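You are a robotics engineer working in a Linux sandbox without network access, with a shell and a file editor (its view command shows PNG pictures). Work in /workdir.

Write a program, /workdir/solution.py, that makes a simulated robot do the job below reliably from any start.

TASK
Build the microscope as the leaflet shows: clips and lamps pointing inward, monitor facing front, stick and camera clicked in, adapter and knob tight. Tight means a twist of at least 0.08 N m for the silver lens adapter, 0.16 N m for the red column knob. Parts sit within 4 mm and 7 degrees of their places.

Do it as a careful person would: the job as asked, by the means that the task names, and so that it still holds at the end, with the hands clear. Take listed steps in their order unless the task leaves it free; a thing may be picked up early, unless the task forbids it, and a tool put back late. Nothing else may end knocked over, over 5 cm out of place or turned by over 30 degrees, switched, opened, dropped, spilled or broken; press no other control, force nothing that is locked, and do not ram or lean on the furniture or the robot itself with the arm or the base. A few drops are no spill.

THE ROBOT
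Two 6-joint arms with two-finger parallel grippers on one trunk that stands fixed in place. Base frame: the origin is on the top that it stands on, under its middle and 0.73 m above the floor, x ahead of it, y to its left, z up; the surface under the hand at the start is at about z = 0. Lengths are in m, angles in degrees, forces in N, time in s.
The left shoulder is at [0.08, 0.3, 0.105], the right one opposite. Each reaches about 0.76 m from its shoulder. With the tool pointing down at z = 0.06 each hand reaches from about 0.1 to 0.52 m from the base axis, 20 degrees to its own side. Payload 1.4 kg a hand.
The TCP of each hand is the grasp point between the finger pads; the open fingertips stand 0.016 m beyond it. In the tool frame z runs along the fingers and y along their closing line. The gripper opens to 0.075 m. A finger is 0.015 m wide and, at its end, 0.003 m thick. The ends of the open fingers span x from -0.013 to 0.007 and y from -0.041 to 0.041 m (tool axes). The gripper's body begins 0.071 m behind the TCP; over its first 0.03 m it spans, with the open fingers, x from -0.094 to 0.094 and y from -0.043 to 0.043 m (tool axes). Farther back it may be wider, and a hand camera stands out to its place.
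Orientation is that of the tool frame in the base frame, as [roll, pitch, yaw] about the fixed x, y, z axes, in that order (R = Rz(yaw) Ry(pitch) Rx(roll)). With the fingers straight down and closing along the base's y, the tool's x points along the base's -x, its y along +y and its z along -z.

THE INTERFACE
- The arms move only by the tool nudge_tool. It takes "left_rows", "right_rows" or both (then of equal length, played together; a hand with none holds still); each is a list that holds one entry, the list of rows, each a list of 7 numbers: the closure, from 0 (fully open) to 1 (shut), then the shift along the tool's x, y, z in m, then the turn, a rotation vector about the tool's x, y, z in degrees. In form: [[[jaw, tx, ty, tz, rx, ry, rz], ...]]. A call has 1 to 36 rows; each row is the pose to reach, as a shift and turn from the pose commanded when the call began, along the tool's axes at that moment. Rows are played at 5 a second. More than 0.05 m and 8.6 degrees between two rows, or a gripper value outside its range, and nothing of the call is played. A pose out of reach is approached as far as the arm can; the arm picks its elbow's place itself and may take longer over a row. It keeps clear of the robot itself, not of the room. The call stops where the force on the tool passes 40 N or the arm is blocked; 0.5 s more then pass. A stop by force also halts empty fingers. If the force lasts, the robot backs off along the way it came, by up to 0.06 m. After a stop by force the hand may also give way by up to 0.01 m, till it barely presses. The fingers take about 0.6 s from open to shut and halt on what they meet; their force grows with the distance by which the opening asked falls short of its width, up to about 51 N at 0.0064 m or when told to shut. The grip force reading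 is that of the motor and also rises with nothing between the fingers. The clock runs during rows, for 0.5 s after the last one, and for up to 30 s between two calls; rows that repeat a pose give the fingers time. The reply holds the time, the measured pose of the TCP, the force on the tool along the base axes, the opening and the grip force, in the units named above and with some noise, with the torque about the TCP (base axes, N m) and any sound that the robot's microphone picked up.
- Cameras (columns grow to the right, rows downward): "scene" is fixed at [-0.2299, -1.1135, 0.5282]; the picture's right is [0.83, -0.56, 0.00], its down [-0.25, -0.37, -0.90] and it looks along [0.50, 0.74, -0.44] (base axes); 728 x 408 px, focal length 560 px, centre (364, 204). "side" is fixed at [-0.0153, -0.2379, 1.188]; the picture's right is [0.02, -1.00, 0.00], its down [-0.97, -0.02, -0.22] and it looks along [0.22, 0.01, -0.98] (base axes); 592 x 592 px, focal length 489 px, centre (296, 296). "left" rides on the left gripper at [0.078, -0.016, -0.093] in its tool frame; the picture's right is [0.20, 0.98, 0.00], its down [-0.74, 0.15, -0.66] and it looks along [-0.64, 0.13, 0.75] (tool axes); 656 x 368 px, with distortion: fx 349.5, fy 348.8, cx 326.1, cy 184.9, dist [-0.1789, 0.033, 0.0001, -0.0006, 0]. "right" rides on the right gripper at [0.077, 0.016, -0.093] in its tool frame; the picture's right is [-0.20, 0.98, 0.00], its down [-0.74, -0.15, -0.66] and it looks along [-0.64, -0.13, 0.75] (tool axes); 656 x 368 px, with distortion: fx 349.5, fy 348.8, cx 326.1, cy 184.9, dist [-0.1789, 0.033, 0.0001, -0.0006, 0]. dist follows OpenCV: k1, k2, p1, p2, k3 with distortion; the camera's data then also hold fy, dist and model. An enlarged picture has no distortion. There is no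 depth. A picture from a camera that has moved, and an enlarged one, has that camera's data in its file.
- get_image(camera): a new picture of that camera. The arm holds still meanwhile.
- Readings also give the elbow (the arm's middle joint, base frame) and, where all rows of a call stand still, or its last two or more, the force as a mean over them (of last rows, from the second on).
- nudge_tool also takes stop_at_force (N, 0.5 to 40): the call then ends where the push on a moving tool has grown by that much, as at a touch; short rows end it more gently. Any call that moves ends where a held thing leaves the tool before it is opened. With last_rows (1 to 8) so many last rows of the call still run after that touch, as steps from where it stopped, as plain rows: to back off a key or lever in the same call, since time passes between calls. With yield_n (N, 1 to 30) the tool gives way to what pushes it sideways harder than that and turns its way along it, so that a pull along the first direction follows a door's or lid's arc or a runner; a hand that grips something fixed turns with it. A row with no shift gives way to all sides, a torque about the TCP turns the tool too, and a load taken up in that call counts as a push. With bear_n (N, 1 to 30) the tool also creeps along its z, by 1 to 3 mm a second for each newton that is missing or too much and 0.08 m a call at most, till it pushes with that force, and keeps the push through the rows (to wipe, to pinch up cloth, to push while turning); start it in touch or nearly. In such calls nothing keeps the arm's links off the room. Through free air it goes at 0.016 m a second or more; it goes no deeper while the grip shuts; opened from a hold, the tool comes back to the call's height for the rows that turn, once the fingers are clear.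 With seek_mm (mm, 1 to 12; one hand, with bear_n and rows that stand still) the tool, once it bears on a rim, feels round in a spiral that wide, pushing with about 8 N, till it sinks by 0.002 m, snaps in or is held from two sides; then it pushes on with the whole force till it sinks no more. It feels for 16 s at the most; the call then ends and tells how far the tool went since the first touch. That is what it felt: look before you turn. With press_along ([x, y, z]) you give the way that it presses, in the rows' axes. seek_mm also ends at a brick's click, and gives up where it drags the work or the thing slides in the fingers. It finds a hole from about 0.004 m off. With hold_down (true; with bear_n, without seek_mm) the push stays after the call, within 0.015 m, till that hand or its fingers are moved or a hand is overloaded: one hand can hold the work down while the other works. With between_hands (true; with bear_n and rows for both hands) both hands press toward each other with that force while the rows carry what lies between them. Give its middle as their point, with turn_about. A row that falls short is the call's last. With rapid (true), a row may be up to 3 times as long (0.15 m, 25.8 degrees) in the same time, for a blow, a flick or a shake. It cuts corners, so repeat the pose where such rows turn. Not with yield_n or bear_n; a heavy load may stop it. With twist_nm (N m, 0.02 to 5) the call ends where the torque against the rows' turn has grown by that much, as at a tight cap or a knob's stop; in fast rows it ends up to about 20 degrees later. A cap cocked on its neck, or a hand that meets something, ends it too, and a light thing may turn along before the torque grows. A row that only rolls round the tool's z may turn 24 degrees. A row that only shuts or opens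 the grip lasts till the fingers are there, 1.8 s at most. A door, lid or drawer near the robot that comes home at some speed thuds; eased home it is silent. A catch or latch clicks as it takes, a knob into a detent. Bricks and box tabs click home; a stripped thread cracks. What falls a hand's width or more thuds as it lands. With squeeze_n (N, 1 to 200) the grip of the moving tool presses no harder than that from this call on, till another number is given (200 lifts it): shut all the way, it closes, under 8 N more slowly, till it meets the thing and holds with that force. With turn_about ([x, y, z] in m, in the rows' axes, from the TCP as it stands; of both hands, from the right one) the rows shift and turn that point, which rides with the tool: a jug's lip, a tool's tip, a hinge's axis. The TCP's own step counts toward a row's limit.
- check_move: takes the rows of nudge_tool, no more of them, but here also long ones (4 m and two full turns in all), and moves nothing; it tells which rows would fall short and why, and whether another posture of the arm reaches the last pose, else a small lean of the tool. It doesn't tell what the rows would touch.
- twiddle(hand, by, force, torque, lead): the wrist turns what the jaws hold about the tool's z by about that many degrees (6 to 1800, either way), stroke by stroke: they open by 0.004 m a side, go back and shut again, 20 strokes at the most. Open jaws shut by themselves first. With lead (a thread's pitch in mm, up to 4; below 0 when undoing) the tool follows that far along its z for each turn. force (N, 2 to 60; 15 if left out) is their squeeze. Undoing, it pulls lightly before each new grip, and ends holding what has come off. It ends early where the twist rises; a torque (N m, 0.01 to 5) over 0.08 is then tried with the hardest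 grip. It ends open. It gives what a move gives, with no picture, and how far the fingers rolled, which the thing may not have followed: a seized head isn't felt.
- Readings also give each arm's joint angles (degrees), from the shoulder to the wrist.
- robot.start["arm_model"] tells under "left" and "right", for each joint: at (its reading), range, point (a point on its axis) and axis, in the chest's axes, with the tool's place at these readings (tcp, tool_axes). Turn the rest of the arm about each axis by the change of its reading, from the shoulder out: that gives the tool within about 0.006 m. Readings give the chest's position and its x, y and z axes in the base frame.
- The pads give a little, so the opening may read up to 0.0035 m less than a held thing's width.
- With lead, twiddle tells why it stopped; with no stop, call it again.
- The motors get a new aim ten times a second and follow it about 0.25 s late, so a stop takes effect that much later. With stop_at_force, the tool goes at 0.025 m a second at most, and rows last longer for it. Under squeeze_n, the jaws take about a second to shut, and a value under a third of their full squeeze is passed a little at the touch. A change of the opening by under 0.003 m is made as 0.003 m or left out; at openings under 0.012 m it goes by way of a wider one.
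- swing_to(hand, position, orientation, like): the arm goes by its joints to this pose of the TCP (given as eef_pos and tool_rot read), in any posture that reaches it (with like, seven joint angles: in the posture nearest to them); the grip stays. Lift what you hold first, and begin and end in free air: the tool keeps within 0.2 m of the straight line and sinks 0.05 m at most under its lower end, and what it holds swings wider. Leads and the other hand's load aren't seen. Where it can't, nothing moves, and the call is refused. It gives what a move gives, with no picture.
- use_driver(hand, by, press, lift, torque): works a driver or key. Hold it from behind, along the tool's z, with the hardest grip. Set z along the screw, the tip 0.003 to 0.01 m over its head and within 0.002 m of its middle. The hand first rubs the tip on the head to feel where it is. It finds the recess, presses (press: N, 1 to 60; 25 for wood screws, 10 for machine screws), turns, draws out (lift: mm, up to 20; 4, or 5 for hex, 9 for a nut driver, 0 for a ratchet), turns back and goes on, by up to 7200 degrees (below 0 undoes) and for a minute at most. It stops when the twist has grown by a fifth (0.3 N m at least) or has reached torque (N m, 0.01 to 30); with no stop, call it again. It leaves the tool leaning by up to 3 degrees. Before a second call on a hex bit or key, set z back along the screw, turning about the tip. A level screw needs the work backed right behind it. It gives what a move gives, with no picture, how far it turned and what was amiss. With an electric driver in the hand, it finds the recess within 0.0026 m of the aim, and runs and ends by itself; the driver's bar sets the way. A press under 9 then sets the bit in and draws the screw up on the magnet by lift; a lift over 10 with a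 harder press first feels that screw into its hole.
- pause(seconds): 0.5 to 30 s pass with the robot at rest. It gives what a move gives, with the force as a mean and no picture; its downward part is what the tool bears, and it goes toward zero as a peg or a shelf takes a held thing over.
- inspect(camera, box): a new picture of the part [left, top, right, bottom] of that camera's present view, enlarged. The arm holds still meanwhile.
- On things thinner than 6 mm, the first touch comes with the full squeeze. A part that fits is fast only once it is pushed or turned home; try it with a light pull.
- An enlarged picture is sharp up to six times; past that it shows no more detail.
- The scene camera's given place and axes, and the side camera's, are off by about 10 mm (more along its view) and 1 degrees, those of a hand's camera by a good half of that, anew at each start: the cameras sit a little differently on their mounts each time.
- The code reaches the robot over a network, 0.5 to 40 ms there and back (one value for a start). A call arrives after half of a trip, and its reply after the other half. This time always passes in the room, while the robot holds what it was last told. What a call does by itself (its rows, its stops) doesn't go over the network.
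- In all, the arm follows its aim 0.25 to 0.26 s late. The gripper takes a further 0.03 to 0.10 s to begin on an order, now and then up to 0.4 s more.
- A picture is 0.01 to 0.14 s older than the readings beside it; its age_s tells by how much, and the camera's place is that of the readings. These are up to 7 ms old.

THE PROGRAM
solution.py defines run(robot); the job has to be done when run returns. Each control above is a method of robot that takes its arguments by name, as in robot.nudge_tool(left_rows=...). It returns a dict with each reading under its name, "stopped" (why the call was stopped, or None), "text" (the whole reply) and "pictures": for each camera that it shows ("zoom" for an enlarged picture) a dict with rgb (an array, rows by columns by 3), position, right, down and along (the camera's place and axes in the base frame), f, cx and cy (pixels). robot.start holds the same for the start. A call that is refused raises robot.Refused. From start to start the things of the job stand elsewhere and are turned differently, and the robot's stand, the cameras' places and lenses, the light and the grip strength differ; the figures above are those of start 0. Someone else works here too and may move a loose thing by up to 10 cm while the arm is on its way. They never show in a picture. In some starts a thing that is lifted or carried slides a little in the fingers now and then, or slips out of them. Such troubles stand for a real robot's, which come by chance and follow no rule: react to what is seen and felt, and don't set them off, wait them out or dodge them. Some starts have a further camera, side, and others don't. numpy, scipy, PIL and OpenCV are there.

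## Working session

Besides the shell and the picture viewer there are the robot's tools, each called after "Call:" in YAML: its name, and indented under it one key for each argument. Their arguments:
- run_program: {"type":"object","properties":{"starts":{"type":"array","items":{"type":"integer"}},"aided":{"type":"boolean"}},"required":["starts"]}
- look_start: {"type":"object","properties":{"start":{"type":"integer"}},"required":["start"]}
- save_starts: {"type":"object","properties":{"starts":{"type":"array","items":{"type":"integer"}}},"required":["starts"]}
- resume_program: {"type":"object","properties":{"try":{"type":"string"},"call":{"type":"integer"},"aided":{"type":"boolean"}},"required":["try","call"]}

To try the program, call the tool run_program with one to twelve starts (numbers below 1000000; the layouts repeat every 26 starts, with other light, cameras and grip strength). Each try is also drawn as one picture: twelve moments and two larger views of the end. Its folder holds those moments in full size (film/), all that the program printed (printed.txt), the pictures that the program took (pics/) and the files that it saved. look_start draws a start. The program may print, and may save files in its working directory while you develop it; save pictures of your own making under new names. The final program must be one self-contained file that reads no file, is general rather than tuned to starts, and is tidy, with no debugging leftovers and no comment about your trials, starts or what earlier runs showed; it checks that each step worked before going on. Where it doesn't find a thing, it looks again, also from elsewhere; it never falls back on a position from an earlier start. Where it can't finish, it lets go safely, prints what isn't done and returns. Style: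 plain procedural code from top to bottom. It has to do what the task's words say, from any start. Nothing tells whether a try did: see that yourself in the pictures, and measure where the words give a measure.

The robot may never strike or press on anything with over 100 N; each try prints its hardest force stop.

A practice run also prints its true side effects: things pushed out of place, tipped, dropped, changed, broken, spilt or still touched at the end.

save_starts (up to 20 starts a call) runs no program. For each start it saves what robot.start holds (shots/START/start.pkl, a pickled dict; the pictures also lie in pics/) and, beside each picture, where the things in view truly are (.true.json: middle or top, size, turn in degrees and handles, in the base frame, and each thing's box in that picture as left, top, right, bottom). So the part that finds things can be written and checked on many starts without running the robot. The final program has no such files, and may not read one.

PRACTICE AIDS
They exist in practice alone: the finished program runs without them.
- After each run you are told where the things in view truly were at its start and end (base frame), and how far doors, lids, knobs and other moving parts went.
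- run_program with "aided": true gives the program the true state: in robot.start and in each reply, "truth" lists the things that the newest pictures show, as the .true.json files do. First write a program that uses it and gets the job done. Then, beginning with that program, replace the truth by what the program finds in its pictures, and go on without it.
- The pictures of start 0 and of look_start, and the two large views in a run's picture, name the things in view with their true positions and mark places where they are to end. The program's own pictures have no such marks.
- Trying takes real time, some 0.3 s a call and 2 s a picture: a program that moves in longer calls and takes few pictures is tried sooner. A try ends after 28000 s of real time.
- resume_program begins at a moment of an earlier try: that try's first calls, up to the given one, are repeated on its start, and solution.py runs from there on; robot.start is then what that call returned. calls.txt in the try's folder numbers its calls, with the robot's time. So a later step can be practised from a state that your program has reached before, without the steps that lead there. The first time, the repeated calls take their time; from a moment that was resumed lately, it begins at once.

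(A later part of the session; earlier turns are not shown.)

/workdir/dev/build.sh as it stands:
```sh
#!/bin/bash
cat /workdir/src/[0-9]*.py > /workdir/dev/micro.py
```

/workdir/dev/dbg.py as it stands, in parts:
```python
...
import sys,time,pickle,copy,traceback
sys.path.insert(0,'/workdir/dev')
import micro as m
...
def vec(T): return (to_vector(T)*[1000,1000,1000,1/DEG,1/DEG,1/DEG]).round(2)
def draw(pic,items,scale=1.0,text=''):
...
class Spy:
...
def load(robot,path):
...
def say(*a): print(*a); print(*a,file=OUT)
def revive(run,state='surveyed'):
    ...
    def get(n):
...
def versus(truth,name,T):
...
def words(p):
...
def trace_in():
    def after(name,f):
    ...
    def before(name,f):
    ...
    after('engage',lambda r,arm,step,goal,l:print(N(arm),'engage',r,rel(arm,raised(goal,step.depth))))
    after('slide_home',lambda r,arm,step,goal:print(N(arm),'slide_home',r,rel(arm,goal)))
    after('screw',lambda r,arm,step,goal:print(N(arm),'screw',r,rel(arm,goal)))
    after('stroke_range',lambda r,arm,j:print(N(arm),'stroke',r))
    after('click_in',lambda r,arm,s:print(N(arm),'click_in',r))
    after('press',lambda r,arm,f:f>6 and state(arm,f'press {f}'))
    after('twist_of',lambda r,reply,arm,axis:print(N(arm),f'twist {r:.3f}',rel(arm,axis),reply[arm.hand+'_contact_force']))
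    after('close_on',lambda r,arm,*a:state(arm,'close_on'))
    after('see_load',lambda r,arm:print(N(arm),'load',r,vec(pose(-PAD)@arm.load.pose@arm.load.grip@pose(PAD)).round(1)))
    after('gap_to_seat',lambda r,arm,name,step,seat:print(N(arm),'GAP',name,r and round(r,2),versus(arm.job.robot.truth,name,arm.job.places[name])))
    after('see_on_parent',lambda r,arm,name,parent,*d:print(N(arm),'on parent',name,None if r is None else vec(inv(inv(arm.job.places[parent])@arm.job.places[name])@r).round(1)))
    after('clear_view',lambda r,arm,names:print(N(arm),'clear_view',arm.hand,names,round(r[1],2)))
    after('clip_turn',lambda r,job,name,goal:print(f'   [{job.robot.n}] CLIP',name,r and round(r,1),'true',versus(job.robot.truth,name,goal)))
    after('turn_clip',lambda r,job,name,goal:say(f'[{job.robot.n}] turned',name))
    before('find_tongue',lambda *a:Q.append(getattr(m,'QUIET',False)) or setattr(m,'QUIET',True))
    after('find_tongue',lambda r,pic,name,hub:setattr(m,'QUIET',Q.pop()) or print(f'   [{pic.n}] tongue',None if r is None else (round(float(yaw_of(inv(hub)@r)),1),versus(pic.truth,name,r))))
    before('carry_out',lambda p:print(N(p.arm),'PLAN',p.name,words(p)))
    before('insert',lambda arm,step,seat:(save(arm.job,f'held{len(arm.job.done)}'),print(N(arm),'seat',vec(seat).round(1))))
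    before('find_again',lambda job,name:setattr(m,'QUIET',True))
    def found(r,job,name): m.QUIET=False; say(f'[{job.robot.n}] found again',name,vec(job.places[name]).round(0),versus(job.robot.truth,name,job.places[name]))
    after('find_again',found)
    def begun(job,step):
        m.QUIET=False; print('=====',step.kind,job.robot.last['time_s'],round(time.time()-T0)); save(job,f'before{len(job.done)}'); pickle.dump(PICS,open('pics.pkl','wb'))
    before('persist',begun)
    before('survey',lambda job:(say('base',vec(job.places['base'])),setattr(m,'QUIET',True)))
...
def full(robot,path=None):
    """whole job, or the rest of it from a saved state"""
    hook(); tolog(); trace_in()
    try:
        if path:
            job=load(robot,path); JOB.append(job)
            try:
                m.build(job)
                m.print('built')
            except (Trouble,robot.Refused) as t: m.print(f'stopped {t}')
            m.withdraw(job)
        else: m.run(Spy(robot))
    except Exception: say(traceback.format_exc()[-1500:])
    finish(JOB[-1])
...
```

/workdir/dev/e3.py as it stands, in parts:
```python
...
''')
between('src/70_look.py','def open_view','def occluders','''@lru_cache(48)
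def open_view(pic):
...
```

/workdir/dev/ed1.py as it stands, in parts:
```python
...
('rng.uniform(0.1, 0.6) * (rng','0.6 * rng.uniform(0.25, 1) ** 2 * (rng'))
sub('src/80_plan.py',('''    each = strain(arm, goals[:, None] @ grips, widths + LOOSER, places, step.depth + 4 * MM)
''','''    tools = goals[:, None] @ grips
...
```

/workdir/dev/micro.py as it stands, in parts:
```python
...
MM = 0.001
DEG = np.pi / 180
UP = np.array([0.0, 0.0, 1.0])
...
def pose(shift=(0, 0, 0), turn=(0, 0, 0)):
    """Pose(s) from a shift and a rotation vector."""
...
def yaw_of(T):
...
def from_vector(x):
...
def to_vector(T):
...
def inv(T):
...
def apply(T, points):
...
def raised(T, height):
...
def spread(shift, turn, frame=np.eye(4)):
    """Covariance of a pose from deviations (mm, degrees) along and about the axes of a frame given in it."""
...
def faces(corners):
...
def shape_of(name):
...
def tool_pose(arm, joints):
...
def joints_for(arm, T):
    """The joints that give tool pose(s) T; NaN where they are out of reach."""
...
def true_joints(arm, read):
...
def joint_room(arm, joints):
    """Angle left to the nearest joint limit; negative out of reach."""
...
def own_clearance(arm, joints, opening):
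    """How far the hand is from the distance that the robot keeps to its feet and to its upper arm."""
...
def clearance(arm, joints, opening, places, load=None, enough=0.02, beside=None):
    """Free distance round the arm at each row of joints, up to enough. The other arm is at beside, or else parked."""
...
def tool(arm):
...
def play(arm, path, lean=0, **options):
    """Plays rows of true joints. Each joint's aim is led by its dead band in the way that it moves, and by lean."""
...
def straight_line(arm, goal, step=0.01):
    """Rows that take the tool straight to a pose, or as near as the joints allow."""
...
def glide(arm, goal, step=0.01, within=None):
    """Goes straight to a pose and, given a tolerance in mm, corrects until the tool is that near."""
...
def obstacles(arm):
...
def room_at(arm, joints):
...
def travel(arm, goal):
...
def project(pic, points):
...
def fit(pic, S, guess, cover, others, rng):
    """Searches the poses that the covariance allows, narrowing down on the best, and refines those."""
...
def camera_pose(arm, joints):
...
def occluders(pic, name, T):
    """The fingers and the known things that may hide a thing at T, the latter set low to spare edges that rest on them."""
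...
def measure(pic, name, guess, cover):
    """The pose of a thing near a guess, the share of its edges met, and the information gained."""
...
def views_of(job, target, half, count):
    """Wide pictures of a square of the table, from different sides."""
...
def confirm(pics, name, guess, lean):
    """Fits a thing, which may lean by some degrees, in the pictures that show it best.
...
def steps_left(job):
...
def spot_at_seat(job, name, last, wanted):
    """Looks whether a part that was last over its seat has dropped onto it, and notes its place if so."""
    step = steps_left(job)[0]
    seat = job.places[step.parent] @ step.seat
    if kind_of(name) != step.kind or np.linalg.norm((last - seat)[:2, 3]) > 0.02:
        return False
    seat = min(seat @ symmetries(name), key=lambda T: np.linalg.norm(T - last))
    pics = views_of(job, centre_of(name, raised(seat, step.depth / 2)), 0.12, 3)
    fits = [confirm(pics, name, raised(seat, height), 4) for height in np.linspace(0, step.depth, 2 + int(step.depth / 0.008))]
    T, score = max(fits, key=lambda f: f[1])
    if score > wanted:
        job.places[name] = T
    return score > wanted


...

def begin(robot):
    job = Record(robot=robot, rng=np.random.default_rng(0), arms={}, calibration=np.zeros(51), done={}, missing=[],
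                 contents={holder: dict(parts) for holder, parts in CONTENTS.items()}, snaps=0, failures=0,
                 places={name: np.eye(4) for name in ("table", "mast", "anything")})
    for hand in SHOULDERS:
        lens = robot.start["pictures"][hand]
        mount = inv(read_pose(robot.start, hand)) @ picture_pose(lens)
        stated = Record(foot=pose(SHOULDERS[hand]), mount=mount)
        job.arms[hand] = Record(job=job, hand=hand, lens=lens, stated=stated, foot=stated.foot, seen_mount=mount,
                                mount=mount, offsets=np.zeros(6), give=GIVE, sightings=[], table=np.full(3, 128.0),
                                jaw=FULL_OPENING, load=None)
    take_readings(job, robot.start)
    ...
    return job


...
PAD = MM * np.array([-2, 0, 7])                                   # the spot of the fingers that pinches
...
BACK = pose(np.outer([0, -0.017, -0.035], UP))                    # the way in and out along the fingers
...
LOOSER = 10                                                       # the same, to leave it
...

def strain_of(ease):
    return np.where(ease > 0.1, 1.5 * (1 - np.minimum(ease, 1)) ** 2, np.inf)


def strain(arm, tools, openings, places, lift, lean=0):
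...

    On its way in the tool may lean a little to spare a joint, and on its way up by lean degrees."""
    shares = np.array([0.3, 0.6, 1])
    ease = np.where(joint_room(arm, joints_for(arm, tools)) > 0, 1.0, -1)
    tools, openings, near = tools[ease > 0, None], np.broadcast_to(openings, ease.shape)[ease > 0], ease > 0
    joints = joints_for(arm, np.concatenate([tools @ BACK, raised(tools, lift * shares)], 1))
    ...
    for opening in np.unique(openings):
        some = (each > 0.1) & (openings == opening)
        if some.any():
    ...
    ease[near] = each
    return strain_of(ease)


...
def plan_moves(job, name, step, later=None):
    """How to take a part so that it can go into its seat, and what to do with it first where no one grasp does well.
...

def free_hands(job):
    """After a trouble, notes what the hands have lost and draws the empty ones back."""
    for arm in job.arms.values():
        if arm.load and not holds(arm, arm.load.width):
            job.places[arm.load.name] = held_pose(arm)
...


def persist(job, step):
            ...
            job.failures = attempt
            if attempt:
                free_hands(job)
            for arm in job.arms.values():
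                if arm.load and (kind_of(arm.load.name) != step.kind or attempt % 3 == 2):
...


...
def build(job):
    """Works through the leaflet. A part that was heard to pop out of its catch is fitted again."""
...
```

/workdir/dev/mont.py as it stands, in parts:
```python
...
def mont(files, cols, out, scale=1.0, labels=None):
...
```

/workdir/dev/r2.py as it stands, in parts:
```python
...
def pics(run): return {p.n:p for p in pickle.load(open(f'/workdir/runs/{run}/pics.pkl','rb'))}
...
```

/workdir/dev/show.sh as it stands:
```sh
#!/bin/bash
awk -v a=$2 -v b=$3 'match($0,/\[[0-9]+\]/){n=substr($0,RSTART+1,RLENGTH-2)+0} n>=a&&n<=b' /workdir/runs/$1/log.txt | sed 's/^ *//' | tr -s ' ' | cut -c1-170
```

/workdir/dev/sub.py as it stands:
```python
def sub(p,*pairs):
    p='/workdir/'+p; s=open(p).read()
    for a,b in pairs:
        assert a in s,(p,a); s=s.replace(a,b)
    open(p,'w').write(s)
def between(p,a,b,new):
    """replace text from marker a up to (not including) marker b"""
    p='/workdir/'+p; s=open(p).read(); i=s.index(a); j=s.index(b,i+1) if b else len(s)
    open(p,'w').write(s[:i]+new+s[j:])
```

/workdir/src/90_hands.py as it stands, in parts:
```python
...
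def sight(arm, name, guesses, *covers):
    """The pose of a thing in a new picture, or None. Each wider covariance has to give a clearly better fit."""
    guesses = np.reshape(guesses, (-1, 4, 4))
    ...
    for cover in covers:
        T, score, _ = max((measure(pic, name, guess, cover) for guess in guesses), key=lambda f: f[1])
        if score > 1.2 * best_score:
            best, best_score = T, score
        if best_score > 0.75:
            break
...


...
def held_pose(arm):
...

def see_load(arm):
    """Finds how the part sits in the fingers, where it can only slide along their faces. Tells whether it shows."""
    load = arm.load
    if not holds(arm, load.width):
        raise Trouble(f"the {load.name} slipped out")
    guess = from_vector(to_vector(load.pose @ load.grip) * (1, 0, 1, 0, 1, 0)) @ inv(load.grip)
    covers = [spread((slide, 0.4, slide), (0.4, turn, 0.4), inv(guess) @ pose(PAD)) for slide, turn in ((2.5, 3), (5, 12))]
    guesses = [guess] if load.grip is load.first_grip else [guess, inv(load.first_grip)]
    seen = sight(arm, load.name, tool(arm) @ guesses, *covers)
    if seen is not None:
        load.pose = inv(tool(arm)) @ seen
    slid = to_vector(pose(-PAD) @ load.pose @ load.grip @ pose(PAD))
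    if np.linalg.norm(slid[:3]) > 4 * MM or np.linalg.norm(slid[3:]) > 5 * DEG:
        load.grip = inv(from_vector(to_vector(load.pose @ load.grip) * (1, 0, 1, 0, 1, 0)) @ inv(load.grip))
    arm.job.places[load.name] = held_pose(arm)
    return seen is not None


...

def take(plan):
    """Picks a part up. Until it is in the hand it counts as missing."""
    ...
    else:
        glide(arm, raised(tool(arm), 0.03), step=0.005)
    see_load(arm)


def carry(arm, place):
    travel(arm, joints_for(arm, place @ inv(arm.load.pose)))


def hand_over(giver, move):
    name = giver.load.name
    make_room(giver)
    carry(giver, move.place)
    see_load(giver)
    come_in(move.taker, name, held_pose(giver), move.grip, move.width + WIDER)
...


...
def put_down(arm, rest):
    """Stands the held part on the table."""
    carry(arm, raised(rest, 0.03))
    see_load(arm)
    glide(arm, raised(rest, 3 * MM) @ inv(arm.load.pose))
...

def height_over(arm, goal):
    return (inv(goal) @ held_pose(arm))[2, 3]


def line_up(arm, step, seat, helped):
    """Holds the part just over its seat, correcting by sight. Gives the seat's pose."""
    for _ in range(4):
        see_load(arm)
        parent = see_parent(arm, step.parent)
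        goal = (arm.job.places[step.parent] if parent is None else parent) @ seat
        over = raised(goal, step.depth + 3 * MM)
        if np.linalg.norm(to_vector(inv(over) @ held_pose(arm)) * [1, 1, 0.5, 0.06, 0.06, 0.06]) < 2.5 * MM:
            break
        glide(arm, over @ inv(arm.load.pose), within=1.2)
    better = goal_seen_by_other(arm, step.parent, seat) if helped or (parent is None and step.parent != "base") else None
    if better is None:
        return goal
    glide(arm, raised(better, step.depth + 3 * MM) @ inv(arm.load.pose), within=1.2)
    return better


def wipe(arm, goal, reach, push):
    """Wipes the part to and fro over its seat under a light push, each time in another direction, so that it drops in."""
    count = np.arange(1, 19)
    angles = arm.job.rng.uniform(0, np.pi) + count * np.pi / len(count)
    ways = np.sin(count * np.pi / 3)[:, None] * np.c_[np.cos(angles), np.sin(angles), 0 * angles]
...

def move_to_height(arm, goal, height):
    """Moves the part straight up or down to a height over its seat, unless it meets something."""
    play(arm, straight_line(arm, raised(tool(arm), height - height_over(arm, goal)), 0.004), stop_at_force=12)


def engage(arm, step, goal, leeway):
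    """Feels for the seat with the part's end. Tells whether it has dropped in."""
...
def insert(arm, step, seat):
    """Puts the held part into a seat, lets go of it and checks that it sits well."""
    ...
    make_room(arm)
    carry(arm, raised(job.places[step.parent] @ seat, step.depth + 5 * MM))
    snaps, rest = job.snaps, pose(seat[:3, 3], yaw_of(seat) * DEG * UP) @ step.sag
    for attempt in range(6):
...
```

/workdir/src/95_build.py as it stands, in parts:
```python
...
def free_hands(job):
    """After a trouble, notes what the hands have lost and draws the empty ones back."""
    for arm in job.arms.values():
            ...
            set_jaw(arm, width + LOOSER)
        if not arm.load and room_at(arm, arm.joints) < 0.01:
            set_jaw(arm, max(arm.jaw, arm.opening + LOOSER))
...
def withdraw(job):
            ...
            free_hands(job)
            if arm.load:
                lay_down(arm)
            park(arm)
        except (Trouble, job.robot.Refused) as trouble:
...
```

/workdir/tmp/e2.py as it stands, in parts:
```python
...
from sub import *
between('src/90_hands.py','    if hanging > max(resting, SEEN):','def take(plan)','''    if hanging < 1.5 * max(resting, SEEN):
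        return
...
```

```bash
cd /workdir; cat > /tmp/e1.py <<'E'
import sys; sys.path.insert(0,'/workdir/dev')
from sub import *
sub('src/90_hands.py',
('''    """The pose of a thing in a new picture, or None. Each wider covariance has to give a clearly better fit."""''',
 '''    """The pose of a thing in a new picture, or None. Further guesses and wider covariances have to fit clearly better."""'''),
('''        T, score, _ = max((measure(pic, name, guess, cover) for guess in guesses), key=lambda f: f[1])
        if score > 1.2 * best_score:
            best, best_score = T, score
''','''        poses, scores, _ = zip(*[measure(pic, name, guess, cover) for guess in guesses])
        i = np.argmax(scores - 0.06 * np.sign(np.arange(len(scores))))
        guesses = guesses[i:i + 1]
        if scores[i] > 1.2 * best_score:
            best, best_score = poses[i], scores[i]
'''),
('''    guess = from_vector(to_vector(load.pose @ load.grip) * (1, 0, 1, 0, 1, 0)) @ inv(load.grip)
    covers = [spread((slide, 0.4, slide), (0.4, turn, 0.4), inv(guess) @ pose(PAD)) for slide, turn in ((2.5, 3), (5, 12))]
    guesses = [guess] if load.grip is load.first_grip else [guess, inv(load.first_grip)]
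    seen = sight(arm, load.name, tool(arm) @ guesses, *covers)
    if seen is not None:
        load.pose = inv(tool(arm)) @ seen
    slid = to_vector(pose(-PAD) @ load.pose @ load.grip @ pose(PAD))
    if np.linalg.norm(slid[:3]) > 4 * MM or np.linalg.norm(slid[3:]) > 5 * DEG:
        load.grip = inv(from_vector(to_vector(load.pose @ load.grip) * (1, 0, 1, 0, 1, 0)) @ inv(load.grip))
''','''    guess, down = along_fingers(load), tool(arm)[2, :3] * (-1, 0, -1)
    covers = [spread((slide, 0.4, slide), (0.4, turn, 0.4), inv(guess) @ pose(PAD)) for slide, turn in ((2.5, 3), (5, 12))]
    guesses = [guess, inv(load.first_grip), pose(9 * MM * down) @ guess, pose(18 * MM * down) @ guess]
    seen = sight(arm, load.name, tool(arm) @ guesses, *covers)
    if seen is not None:
        load.pose = inv(tool(arm)) @ seen
    slid = to_vector(pose(-PAD) @ load.pose @ load.first_grip @ pose(PAD))
    has_slid = np.linalg.norm(slid[:3]) > 4 * MM or np.linalg.norm(slid[3:]) > 6 * DEG
    load.grip = inv(along_fingers(load)) if has_slid else load.first_grip
'''),
('''def see_load(arm):
    """Finds how the part sits in the fingers, where it can only slide along their faces. Tells whether it shows."""
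''','''def along_fingers(load):
    """A held part's pose, keeping only the change that sliding along the fingers' faces explains."""
    return from_vector(to_vector(load.pose @ load.first_grip) * (1, 0, 1, 0, 1, 0)) @ inv(load.first_grip)


def see_load(arm):
    """Finds how the part sits in the fingers, where it may have slid or turned."""
'''),
)
E
python3 /tmp/e1.py; cd dev; sh build.sh; grep -n "see_load(" micro.py | head -20
cat > sl2.py <<'E'
from dbg import *
import re
for run in sys.argv[1:]:
    try: job,P,get=revive(run)
    except Exception as e: print(run,e); continue
    L=open(f'/workdir/runs/{run}/log.txt').read()
    ns=[int(n) for n in re.findall(r'\[(\d+)\] load ',L)]; old={int(n):np.array(v.split(),float) for n,v in re.findall(r'\[(\d+)\] load \w+ \[(.*?)\]',L)}
    cnt=0; t=time.time()
    for n in ns:
        if n not in P or P[n].load is None: continue
        pic=get(n); arm=pic.arm; arm.load=copy.copy(pic.load); vars(arm.load).setdefault('first_grip',arm.load.grip); arm.opening=P[n].opening
        arm.joints=true_joints(arm,pic.read); m.photograph=lambda a,p:pic; pic.pose=camera_pose(arm,arm.joints)
        S=[]; m0=measure
        def meas(*a): r=m0(*a); S.append(round(r[1],2)); return r
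        m.measure=meas; before=arm.load.pose
        try: m.see_load(arm)
        except Trouble as e: continue
        cnt+=1; d=vec(pose(-PAD)@arm.load.pose@inv(before)@pose(PAD))
        if np.linalg.norm(d[:3])>4 or np.abs(d[3:]).max()>5: print(run,n,arm.load.name,S,d.round(1),versus(pic.truth,arm.load.name,held_pose(arm)))
    print(run,cnt,round(time.time()-t))
E
(python3 sl2.py 036_start23 036_start28 036_start22 036_start24 > /tmp/o1 2>&1 &  python3 sl2.py 036_start29 036_start41 036_start63 034_start13 034_start47 > /tmp/o2 2>&1; wait); cat /tmp/o1 /tmp/o2 | cut -c1-200 | head -90
```

```text
1659:    see_load(arm)
1667:def see_load(arm):
1733:    see_load(arm)
1744:    see_load(giver)
1748:    see_load(move.taker)
1761:    see_load(arm)
1809:        see_load(arm)
036_start23 287 second lamp [0.59, 0.59, 0.38, 0.21, 0.71] [-1.7 -0.  -0.7 -0.   6.6 -0. ] err=[ 1.4 -0.7 -3.1] tilt=[6.7 0.5] yaw=-0.5
036_start23 326 long sleeve [0.78, 0.73, 0.87, 0.96] [16.9  0.5  8.8 -0.4  2.4  0.3] err=[ 4.1 -0.3 -0.9] tilt=[-3.7  1.4] yaw=1.3
036_start23 334 long sleeve [0.77, 0.6, 0.89, 0.96] [16.2 -0.1  8.8  0.2  1.4 -0.3] err=[ 1.5 -1.5 -2.4] tilt=[0.2 0.4] yaw=0.3
036_start23 371 long sleeve [0.55, 0.55, 0.62, 0.88] [12.9  0.5  6.6  0.1 -0.   0.2] err=[-0.   1.  -0.2] tilt=[ 0.8 -0.1] yaw=1.0
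036_start23 401 long sleeve [0.62, 0.45, 0.46, 0.46, 0.87] [-0.6 -0.5 -1.6  0.3 12.1 -0.3] err=[-7.9 -0.4  1.3] tilt=[13.  -0.5] yaw=0.0
036_start23 425 long sleeve [0.66, 0.66, 0.51, 0.5, 0.92] [-0.9 -0.1 -2.  -0.  14.7 -0. ] err=[-9.2 -0.5  1.1] tilt=[15.  -0.7] yaw=-0.3
036_start23 495 long sleeve [0.89, 0.7, 0.51, 0.52] [-1.6 -0.  -1.7  0.   8.  -0.1] err=[-5.2 -0.  -1. ] tilt=[10.8 -0.4] yaw=0.0
036_start23 40 13
036_start28 264 stick [0.43, 0.54, 0.2, 0.19, 0.55] [-2.7  0.1  3.9 -0.1 -3.7  0. ] err=[ 1.6 -1.6 -0.6] tilt=[-3.3 -0.1] yaw=0.2
036_start28 17 6
036_start22 65 29
036_start24 58 23
036_start29 63 27
036_start41 137 plate [0.84, 0.84, 0.84, 0.35] [ 0.3  0.1  5.2 -0.  -2.   0.1] err=[-0.2  0.5  0.5] tilt=[-0.1  1.9] yaw=-0.2
036_start41 55 24
036_start63 62 26
034_start13 300 long sleeve [0.54, 0.53, 0.66, 0.5, 0.66] [ 6.7 -0.6  3.7  0.  -1.2 -0.1] err=[-0.8  0.8  0.3] tilt=[ 0.9 -0.6] yaw=-0.2
034_start13 368 monitor [0.31, 0.32, 0.29, 0.25, 0.62] [-5.4 -0.1 -2.3  0.7  0.4  0.1] err=[ 1.7 -3.3  0.9] tilt=[-1.   1.8] yaw=0.5
034_start13 898 monitor [0.13, 0.12, 0.63, 0.65, 0.65] [ 0.5  0.1 17.5 -0.4  0.5 -0.1] err=[-2.8 -2.3  1.8] tilt=[1.4 0.1] yaw=0.2
034_start13 64 25
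034_start47 367 long sleeve [0.38, 0.39, 0.38, 0.16, 0.52] [ 0.7  0.1  1.8 -0.   6.3  0. ] err=[-4.9  3.8 -0.3] tilt=[ 5.2 -3.9] yaw=0.2
034_start47 72 30
```

```bash
cd /workdir; cat > /tmp/e2.py <<'E'
import sys; sys.path.insert(0,'/workdir/dev')
from sub import *
sub('src/90_hands.py',
('''    arm.job.places[load.name] = held_pose(arm)
    return seen is not None
''','''    arm.job.places[load.name] = held_pose(arm)
'''),
('''def carry(arm, place):
    travel(arm, joints_for(arm, place @ inv(arm.load.pose)))
''','''def height_over(arm, goal):
    return (inv(goal) @ held_pose(arm))[2, 3]


def move_to_height(arm, goal, height):
    """Moves the part straight up or down to a height over its seat, unless it meets something."""
    play(arm, straight_line(arm, raised(tool(arm), height - height_over(arm, goal)), 0.004), stop_at_force=12)


def hovering(arm, place):
    """The joints that hold the part as high over a place as there is room for, up to 3 cm."""
    joints = joints_for(arm, raised(place, MM * np.arange(0, 31, 5)) @ inv(arm.load.pose))
    good = joint_room(arm, joints) > 0
    good[good] = room_at(arm, joints[good]) > 0
    return joints[np.flatnonzero(good).max(initial=0)]


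def carry(arm, goal):
    """Takes the held part to where some joints hold it, first lifting it clear if it is on its seat."""
    step = steps_left(arm.job)[0]
    seat = arm.job.places[step.parent] @ step.seat
    if np.linalg.norm((held_pose(arm) - seat)[:2, 3]) < 0.02 and height_over(arm, seat) < step.depth + 0.01:
        move_to_height(arm, seat, step.depth + 0.02)
    travel(arm, goal)
'''),
('''    carry(giver, move.place)
''','''    carry(giver, joints_for(giver, move.place @ inv(giver.load.pose)))
'''),
('''    carry(arm, raised(rest, 0.03))
''','''    carry(arm, hovering(arm, raised(rest, 5 * MM)))
'''),
('''def height_over(arm, goal):
    return (inv(goal) @ held_pose(arm))[2, 3]


def line_up''','''def line_up'''),
('''def move_to_height(arm, goal, height):
    """Moves the part straight up or down to a height over its seat, unless it meets something."""
    play(arm, straight_line(arm, raised(tool(arm), height - height_over(arm, goal)), 0.004), stop_at_force=12)


def engage''','''def engage'''),
('''    carry(arm, raised(job.places[step.parent] @ seat, step.depth + 5 * MM))
''','''    carry(arm, hovering(arm, raised(job.places[step.parent] @ seat, step.depth + 5 * MM)))
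'''),
)
sub('src/80_plan.py',
('''def strain_of(ease):
    return np.where(ease > 0.1, 1.5 * (1 - np.minimum(ease, 1)) ** 2, np.inf)
''','''def strain_of(ease, least=0.1):
    return np.where(ease > least, 1.5 * (1 - np.minimum(ease, 1)) ** 2, np.inf)
'''),
('''    On its way in the tool may lean a little to spare a joint, and on its way up by lean degrees."""
    shares = np.array([0.3, 0.6, 1])
''','''    On its way in the tool may lean a little to spare a joint, and on its way up by lean degrees.
    With each failed try at a step, less room will do."""
    shares, least = np.array([0.3, 0.6, 1]), 0.1 - 0.12 * arm.job.failures
'''),
('''        some = (each > 0.1) & (openings == opening)''','''        some = (each > least) & (openings == opening)'''),
('''    return strain_of(ease)
''','''    return strain_of(ease, least)
'''),
)
sub('src/70_look.py',
('''def begin(robot):''','''def follow_base(job):
    """Looks whether the base has been pushed, and if so notes the new places of all that is built on it."""
    last = job.places["base"]
    seen, score = confirm(views_of(job, last[:3, 3], 0.16, 3), "base", last, 0)
    seen = pose(seen[:3, 3] * (1, 1, 0), yaw_of(seen) * DEG * UP)
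    if score > 0.4 and np.linalg.norm(to_vector(inv(last) @ seen) * [1, 1, 1, 0.1, 0.1, 0.1]) > 3 * MM:
        job.places |= {name: seen @ inv(last) @ job.places[name] for name in ("base", *job.done.values())}


def begin(robot):'''))
sub('src/95_build.py',
('''            if attempt:
                free_hands(job)
''','''            free_hands(job)
            if attempt % 2:
                follow_base(job)
'''))
E
python3 /tmp/e2.py; cd dev; sh build.sh; python3 names.py; grep -n "carry(" micro.py
```

```text
2191 lines; long: []
1762:def carry(arm, goal):
1774:    carry(giver, joints_for(giver, move.place @ inv(giver.load.pose)))
1791:    carry(arm, hovering(arm, raised(rest, 5 * MM)))
1974:    carry(arm, hovering(arm, raised(job.places[step.parent] @ seat, step.depth + 5 * MM)))
```

```bash
cd /workdir; cat > /tmp/e3.py <<'E'
import sys; sys.path.insert(0,'/workdir/dev')
from sub import *
between('src/90_hands.py','def height_over(arm, goal):','def hand_over(','''def hovering(arm, place):
    """The joints that hold the part as high over a place as there is room for, up to 3 cm."""
    joints = joints_for(arm, raised(place, MM * np.arange(0, 31, 5)) @ inv(arm.load.pose))
    good = joint_room(arm, joints) > 0
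    good[good] = room_at(arm, joints[good]) > 0
    return joints[np.flatnonzero(good).max(initial=0)]


''')
sub('src/90_hands.py',
('''def take(plan):''','''def height_over(arm, goal):
    return (inv(goal) @ held_pose(arm))[2, 3]


def move_to_height(arm, goal, height):
    """Moves the part straight up or down to a height over its seat, unless it meets something."""
    play(arm, straight_line(arm, raised(tool(arm), height - height_over(arm, goal)), 0.004), stop_at_force=12)


def lift_clear(arm):
    """Raises the held part off the next step's seat, if it is there."""
    for step in steps_left(arm.job)[:1]:
        seat = arm.job.places[step.parent] @ step.seat
        if np.linalg.norm((held_pose(arm) - seat)[:2, 3]) < 0.02 and height_over(arm, seat) < step.depth + 0.015:
            move_to_height(arm, seat, step.depth + 0.02)


def take(plan):'''),
('''        glide(arm, raised(tool(arm), 0.03), step=0.005)
    see_load(arm)
''','''        glide(arm, raised(tool(arm), 0.03), step=0.005)
        lift_clear(arm)
    see_load(arm)
'''),
('''    carry(giver, joints_for(giver, move.place @ inv(giver.load.pose)))''','''    travel(giver, joints_for(giver, move.place @ inv(giver.load.pose)))'''),
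('''    carry(arm, hovering(arm, raised(rest, 5 * MM)))''','''    travel(arm, hovering(arm, raised(rest, 5 * MM)))'''),
('''    carry(arm, hovering(arm, raised(job.places''','''    travel(arm, hovering(arm, raised(job.places'''),
)
sub('src/95_build.py',
('''            free_hands(job)
            if attempt % 2:
                follow_base(job)
''','''            if attempt:
                free_hands(job)
            if attempt % 3 == 2:
                follow_base(job)
'''),
('''    """After a trouble, notes what the hands have lost and draws the empty ones back."""''',
'''    """After a trouble, notes what the hands have lost and takes them clear of the work."""'''),
('''        if not arm.load and room_at(arm, arm.joints) < 0.01:''','''        if arm.load:
            lift_clear(arm)
        elif room_at(arm, arm.joints) < 0.01:'''))
E
python3 /tmp/e3.py; cd dev; sh build.sh; python3 names.py
cat > seat1.py <<'E'
from dbg import *
job,P,get=revive('036_start23','trouble346'); pics=[get(n) for n in (356,358,360)]
name='long sleeve'; step=steps_left(job)[0]; seat=job.places['base']@step.seat
print(list(job.places))
for h in np.linspace(0,step.depth,23)[:6]:
    T,s=confirm(pics,name,raised(seat,h),4); print(round(h*1000),vec(inv(seat)@T).round(1),round(s,2))
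ims=[]
for p in pics:
    for h,c in((0,(0,255,0)),(0.015,(0,255,255))):
        T=raised(seat,h); pts=apply(T,shape_of(name).corners)
        im=draw(p,[(shape_of(name),inv(p.pose)@T,occluders(p,name,T),c)],2); x,y=(project(p,apply(inv(p.pose),pts)).mean(0)*2).astype(int)
        ims.append(im[max(0,y-150):y+150,max(0,x-200):x+200])
mont(ims,3,'/tmp/a.png')
E
python3 seat1.py | cut -c1-250
```

```text
2194 lines; long: []Traceback (most recent call last):
  File "/workdir/dev/seat1.py", line 2, in <module>
    job,P,get=revive('036_start23','trouble346'); pics=[get(n) for n in (356,358,360)]
                                                        ~~~^^^
  File "/workdir/dev/dbg.py", line 54, in get
    p=Record(**vars(P[n])); p.arm=job.arms[p.hand]; p.fingers=finger_shape(round(p.opening,1))
                    ~^^^
KeyError: 356
```

View /tmp/a.png

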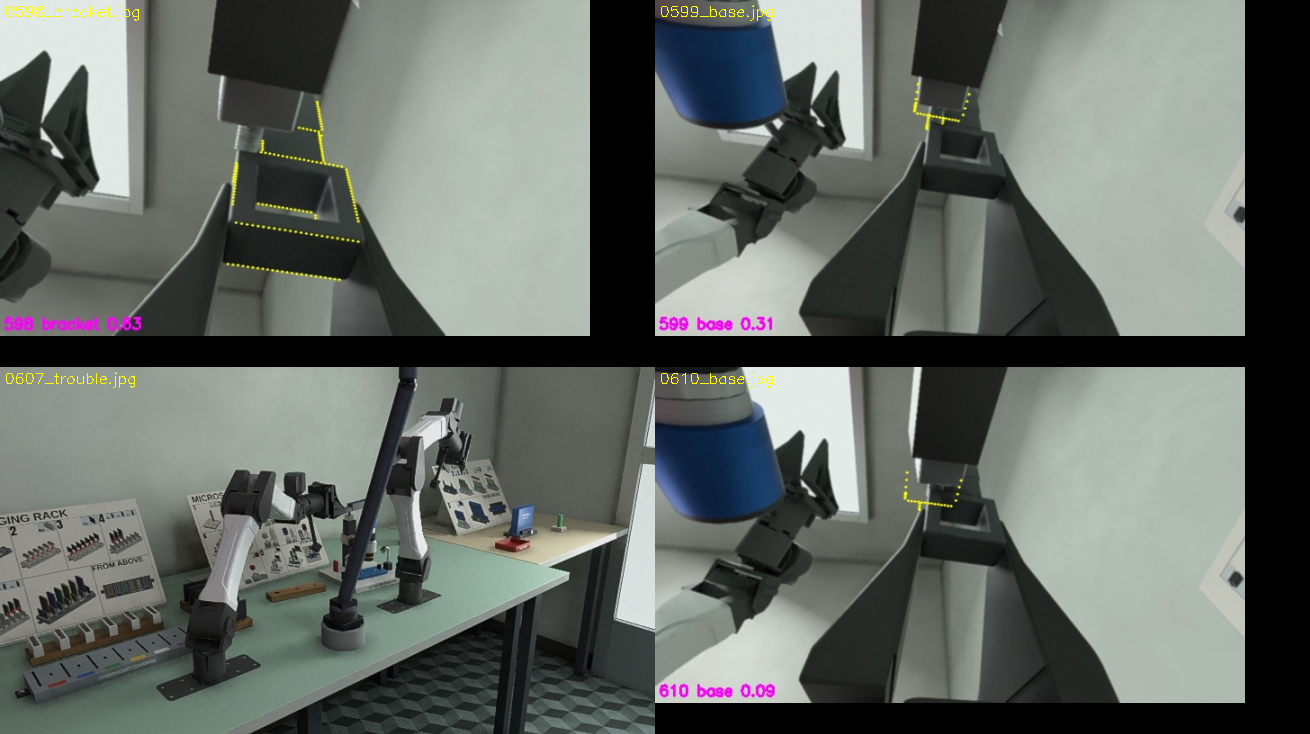

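```bash
cd /workdir/dev; sed -i 's/pics=\[get(n) for n in (356,358,360)\]/ns=[n for n in P if 346<n<=361]; print(ns); pics=[get(n) for n in ns[:3]]/' seat1.py; python3 seat1.py | cut -c1-250
```

```text
[353, 355, 357, 359, 361]
['table', 'mast', 'left foot', 'right foot', 'base', 'surroundings', 'holder', 'stick', 'first lamp', 'second lamp', 'stand', 'monitor', 'plate', 'knob', 'focus arm', 'bracket', 'camera', 'lens', 'short sleeve', 'adapter', 'first clip', 'second clip'
0 [-3.8 -5.8 -1.5  0.1  0.3 -3. ] 0.78
8 [-4.6 -6.8  5.1  0.5  0.7 -2.4] 0.61
15 [-4.2 -8.7 12.4  0.8  0.4 -2.4] 0.39
23 [ -4.  -10.6  22.6   1.3   0.3  -2.5] 0.32
31 [ -3.9 -11.9  29.    1.6   0.3  -2.6] 0.33
38 [ -3.8 -13.3  36.2   2.    0.3  -2.6] 0.59
```

View /tmp/a.png

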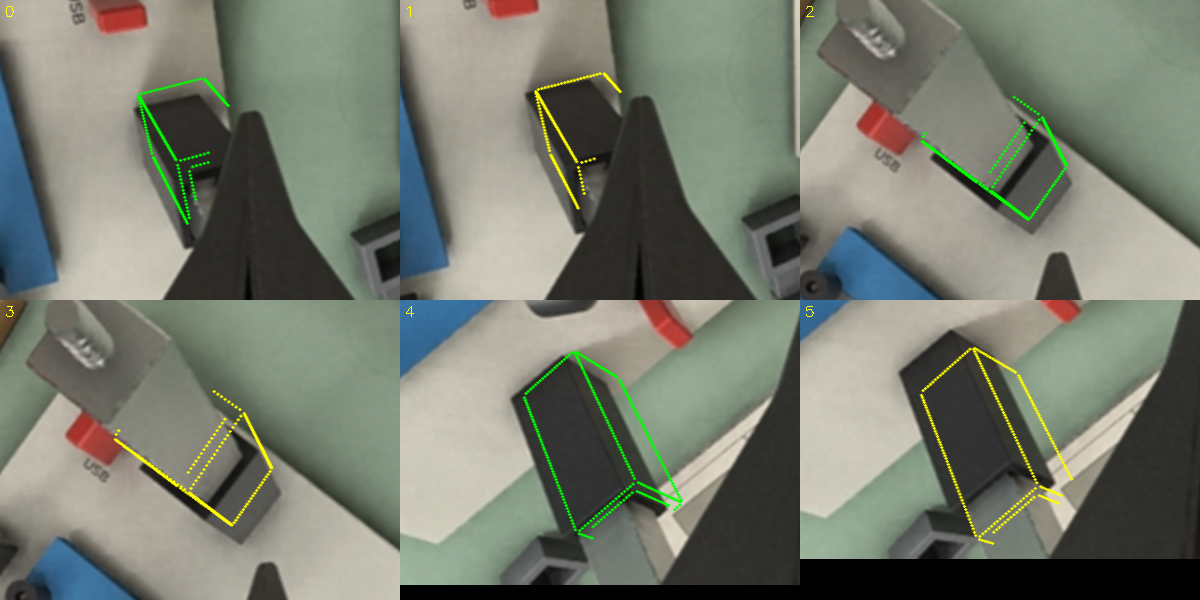

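```bash
cd /workdir; cat > /tmp/e4.py <<'E'
import sys; sys.path.insert(0,'/workdir/dev')
from sub import *
sub('src/70_look.py',
('''    """Looks whether a part that was last over its seat has dropped onto it, and notes its place if so."""''',
'''    """Looks whether a part that was last near its seat has dropped onto it, and notes its place if so."""'''),
('''np.linalg.norm((last - seat)[:2, 3]) > 0.02:''','''np.linalg.norm((last - seat)[:2, 3]) > 0.09:'''),
('''[1, 1, 1, 0.1, 0.1, 0.1]) > 3 * MM:''','''[1, 1, 1, 0.1, 0.1, 0.1]) > 3.5 * MM:'''))
sub('src/95_build.py',
('''            if attempt % 3 == 2:
                follow_base(job)
''','''                follow_base(job)
'''))
sub('dev/dbg.py',
('''    before('carry_out',''','''    def confirmed(r,pics,name,guess,lean):
        if name=='base': say(f'   [{pics[-1].n}] BASE',vec(inv(guess)@r[0]).round(1),round(r[1],2))
    after('confirm',confirmed)
    after('hovering',lambda r,arm,place:print(N(arm),'hover',round((tool_pose(arm,r)@arm.load.pose-place)[2,3]*1000)))
    before('carry_out','''),
("after('see_load',lambda r,arm:print(N(arm),'load',r,vec(pose(-PAD)@arm.load.pose@arm.load.grip@pose(PAD)).round(1)))","after('see_load',lambda r,arm:print(N(arm),'load',True,vec(pose(-PAD)@arm.load.pose@arm.load.first_grip@pose(PAD)).round(1)))"),
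('''            try:
                m.build(job)
''','''            try:
                if 'trouble' in path: m.free_hands(job); m.follow_base(job)
                m.build(job)
'''))
E
python3 /tmp/e4.py; cd dev; sh build.sh; python3 names.py; sed -n '/^def persist/,/^def straighten/p' micro.py
cat > t28.py <<'E'
from dbg import *
job,P,get=revive('036_start28','trouble295'); job.robot=None
a=job.arms['right']; step=steps_left(job)[0]
for f in range(4):
    job.failures=f; print(f,words(plan_moves(job,'first lamp',step)))
E
python3 t28.py
```

```text
2193 lines; long: []
def persist(job, step):
    """Tries a step until it is done, each time finding first whatever has gone missing."""
    for attempt in range(8):
        try:
            job.failures = attempt
            if attempt:
                free_hands(job)
                follow_base(job)
            for arm in job.arms.values():
                if arm.load and (kind_of(arm.load.name) != step.kind or attempt % 3 == 2):
                    lay_down(arm)
            while job.missing:
                find_again(job, job.missing[0])
                del job.missing[0]
            return install(job, step)
        except (Trouble, job.robot.Refused) as trouble:
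            print(f"Fitting the {step.kind}: {trouble}.")
    raise Trouble(f"the {step.kind} could not be fitted")


def straighten_clips(job, tolerance):
0 inf r+1
1 inf r+1
2 inf r+1
3 2.43 r+1_
```

```bash
cd /workdir; grep -h "PLAN" runs/036_start28/log.txt | head -8; for s in 22 24 29 41 63; do grep -h "PLAN" runs/036_start$s/log.txt | sed 's/.*PLAN //' | tr '\n' ';' | cut -c1-520; echo; done; cd dev; cat > t28.py <<'E'
from dbg import *
job,P,get=revive('036_start28','trouble295'); job.robot=None
a=job.arms['right']; step=steps_left(job)[0]; L=a.load
goal=job.places['base']@step.seat; places=obstacles(a)
for g in (L.first_grip,L.grip):
    T=goal@g; q=joints_for(a,np.concatenate([T@BACK,raised(T,np.array([0.005,0.016]))])); print(vec(g)); print((q/DEG).round(0),(joint_room(a,q)/DEG).round(1),(clearance(a,q,L.width+LOOSER,places)/MM).round(1),(own_clearance(a,q,L.width+LOOSER)/MM).round(1))
    for n,p in places.items():
        c=clearance(a,q,L.width+LOOSER,{n:p}).min()/MM
        if c<5: print(n,c.round(1))
E
python3 t28.py
```

```text
   [159] PLAN plate 0.00 r+0
   [184] PLAN first clip 0.00 r+0
   [196] PLAN first clip 0.00 r+0
   [212] PLAN second clip 0.00 r+0
   [223] PLAN second clip 0.00 r+0
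   [241] PLAN stick 0.22 r+0
   [278] PLAN first lamp 0.01 r+6
   [295] PLAN first lamp inf r+1
plate 0.00 r+0;second clip 0.00 r+0;second clip 0.00 r+0;first clip 0.01 r+12;first clip 0.00 r+12;stick 0.12 r+0;first lamp 0.01 r+6;second lamp 0.06 r+0;long sleeve 0.52 r+0_;long sleeve 0.07 r+60;focus arm 0.05 r+42;lens 0.03 r+24;adapter 0.02 r+18;camera 0.03 r+24;short sleeve 0.10 r+24;bracket 1.39 r+18_;bracket 0.93 r+0>l+90;bracket 0.29 l+90;knob 0.03 r+24;monitor 0.71 r+48~(7, 0);monitor 0.19 r+48;

plate 0.00 r+0;second clip 0.01 r+12;second clip 0.00 r+12;first clip 0.08 r+18;first clip 0.00 r+18;stick 0.12 r+0;first lamp 0.01 r+6;second lamp 0.00 r+0;long sleeve 0.07 r+60;focus arm 0.05 r+42;lens 0.03 r+24;adapter 0.02 r+18;camera 0.03 r+24;short sleeve 0.10 r+24;bracket 1.29 r+12>l+90;bracket 0.93 r+30>l+90;bracket 0.28 l+90;knob 0.03 r+24;monitor 0.37 r+48;

plate 0.00 r+0;second clip 0.00 r+0;second clip 0.00 r+0;first clip 0.01 r+12;first clip 0.00 r+12;stick 0.12 r+0;first lamp 0.01 r+6;second lamp 0.06 r+0;long sleeve 0.13 r+54;focus arm 0.05 r+42;lens 0.03 r+24;adapter 0.02 r+18;camera 0.03 r+24;short sleeve 0.10 r+24;bracket 0.92 r+0>l+90;bracket 1.71 r+24~(0, 7)>l+90;bracket 0.28 l+90;knob 0.03 r+24;monitor 0.55 r+48;

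plate 0.00 r+0;second clip 0.07 r+12;first clip 0.06 r+0;first clip 0.00 r+0;stick 0.12 r+0;first lamp 0.01 r+6;second lamp 0.05 r+0;long sleeve 0.07 r+60;focus arm 0.05 r+42;lens 0.03 r+24;adapter 0.02 r+18;camera 0.03 r+24;short sleeve 0.10 r+24;bracket 0.93 r+0>l+90;bracket 0.29 l+90;knob 0.03 r+24;monitor 0.58 r+36;

plate 0.01 r+0;second clip 0.00 r+0;second clip 0.00 r+0;first clip 0.01 r+6;first clip 0.00 r+6;stick 0.06 r+48;first lamp 0.01 r+6;second lamp 0.01 r+6;long sleeve 0.07 r+60;focus arm 0.05 r+42;lens 0.02 r+18;adapter 0.01 r+12;camera 0.02 r+18;short sleeve 0.10 r+24;bracket 1.10 r-6>l+90;bracket 0.45 l+90;knob 0.03 r+24;monitor 1.27 r-60~(7, 0)_;monitor 0.45 r+36;

[ -2.72   0.    20.75   0.   174.     0.  ]
[[ 12. -20.  49. -28.   6. 102.]
 [ 12. -21.  46. -23.   6. 102.]
 [ 13. -21.  42. -19.   6. 103.]
 [ 12. -20.  48. -26.   6. 102.]
 [ 12. -21.  46. -24.   6. 102.]] [16.1 15.5 14.9 16.1 16.1] [ 8.9 20.  20.  13.9 20. ] [58.6 59.5 61.8 58.6 58.7]
[  0.33   0.    18.88   0.   179.12   0.  ]
[[  6. -20.  51. -30.   1.  95.]
 [  6. -21.  48. -25.   1.  96.]
 [  6. -22.  44. -21.   1.  96.]
 [  6. -21.  50. -28.   1.  95.]
 [  6. -21.  48. -26.   1.  95.]] [22.2 22.1 20.7 22.2 22.2] [-8.4  1.4 13.3 -6.   0.5] [55.4 55.6 57.  55.4 55.5]
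base -8.4
```

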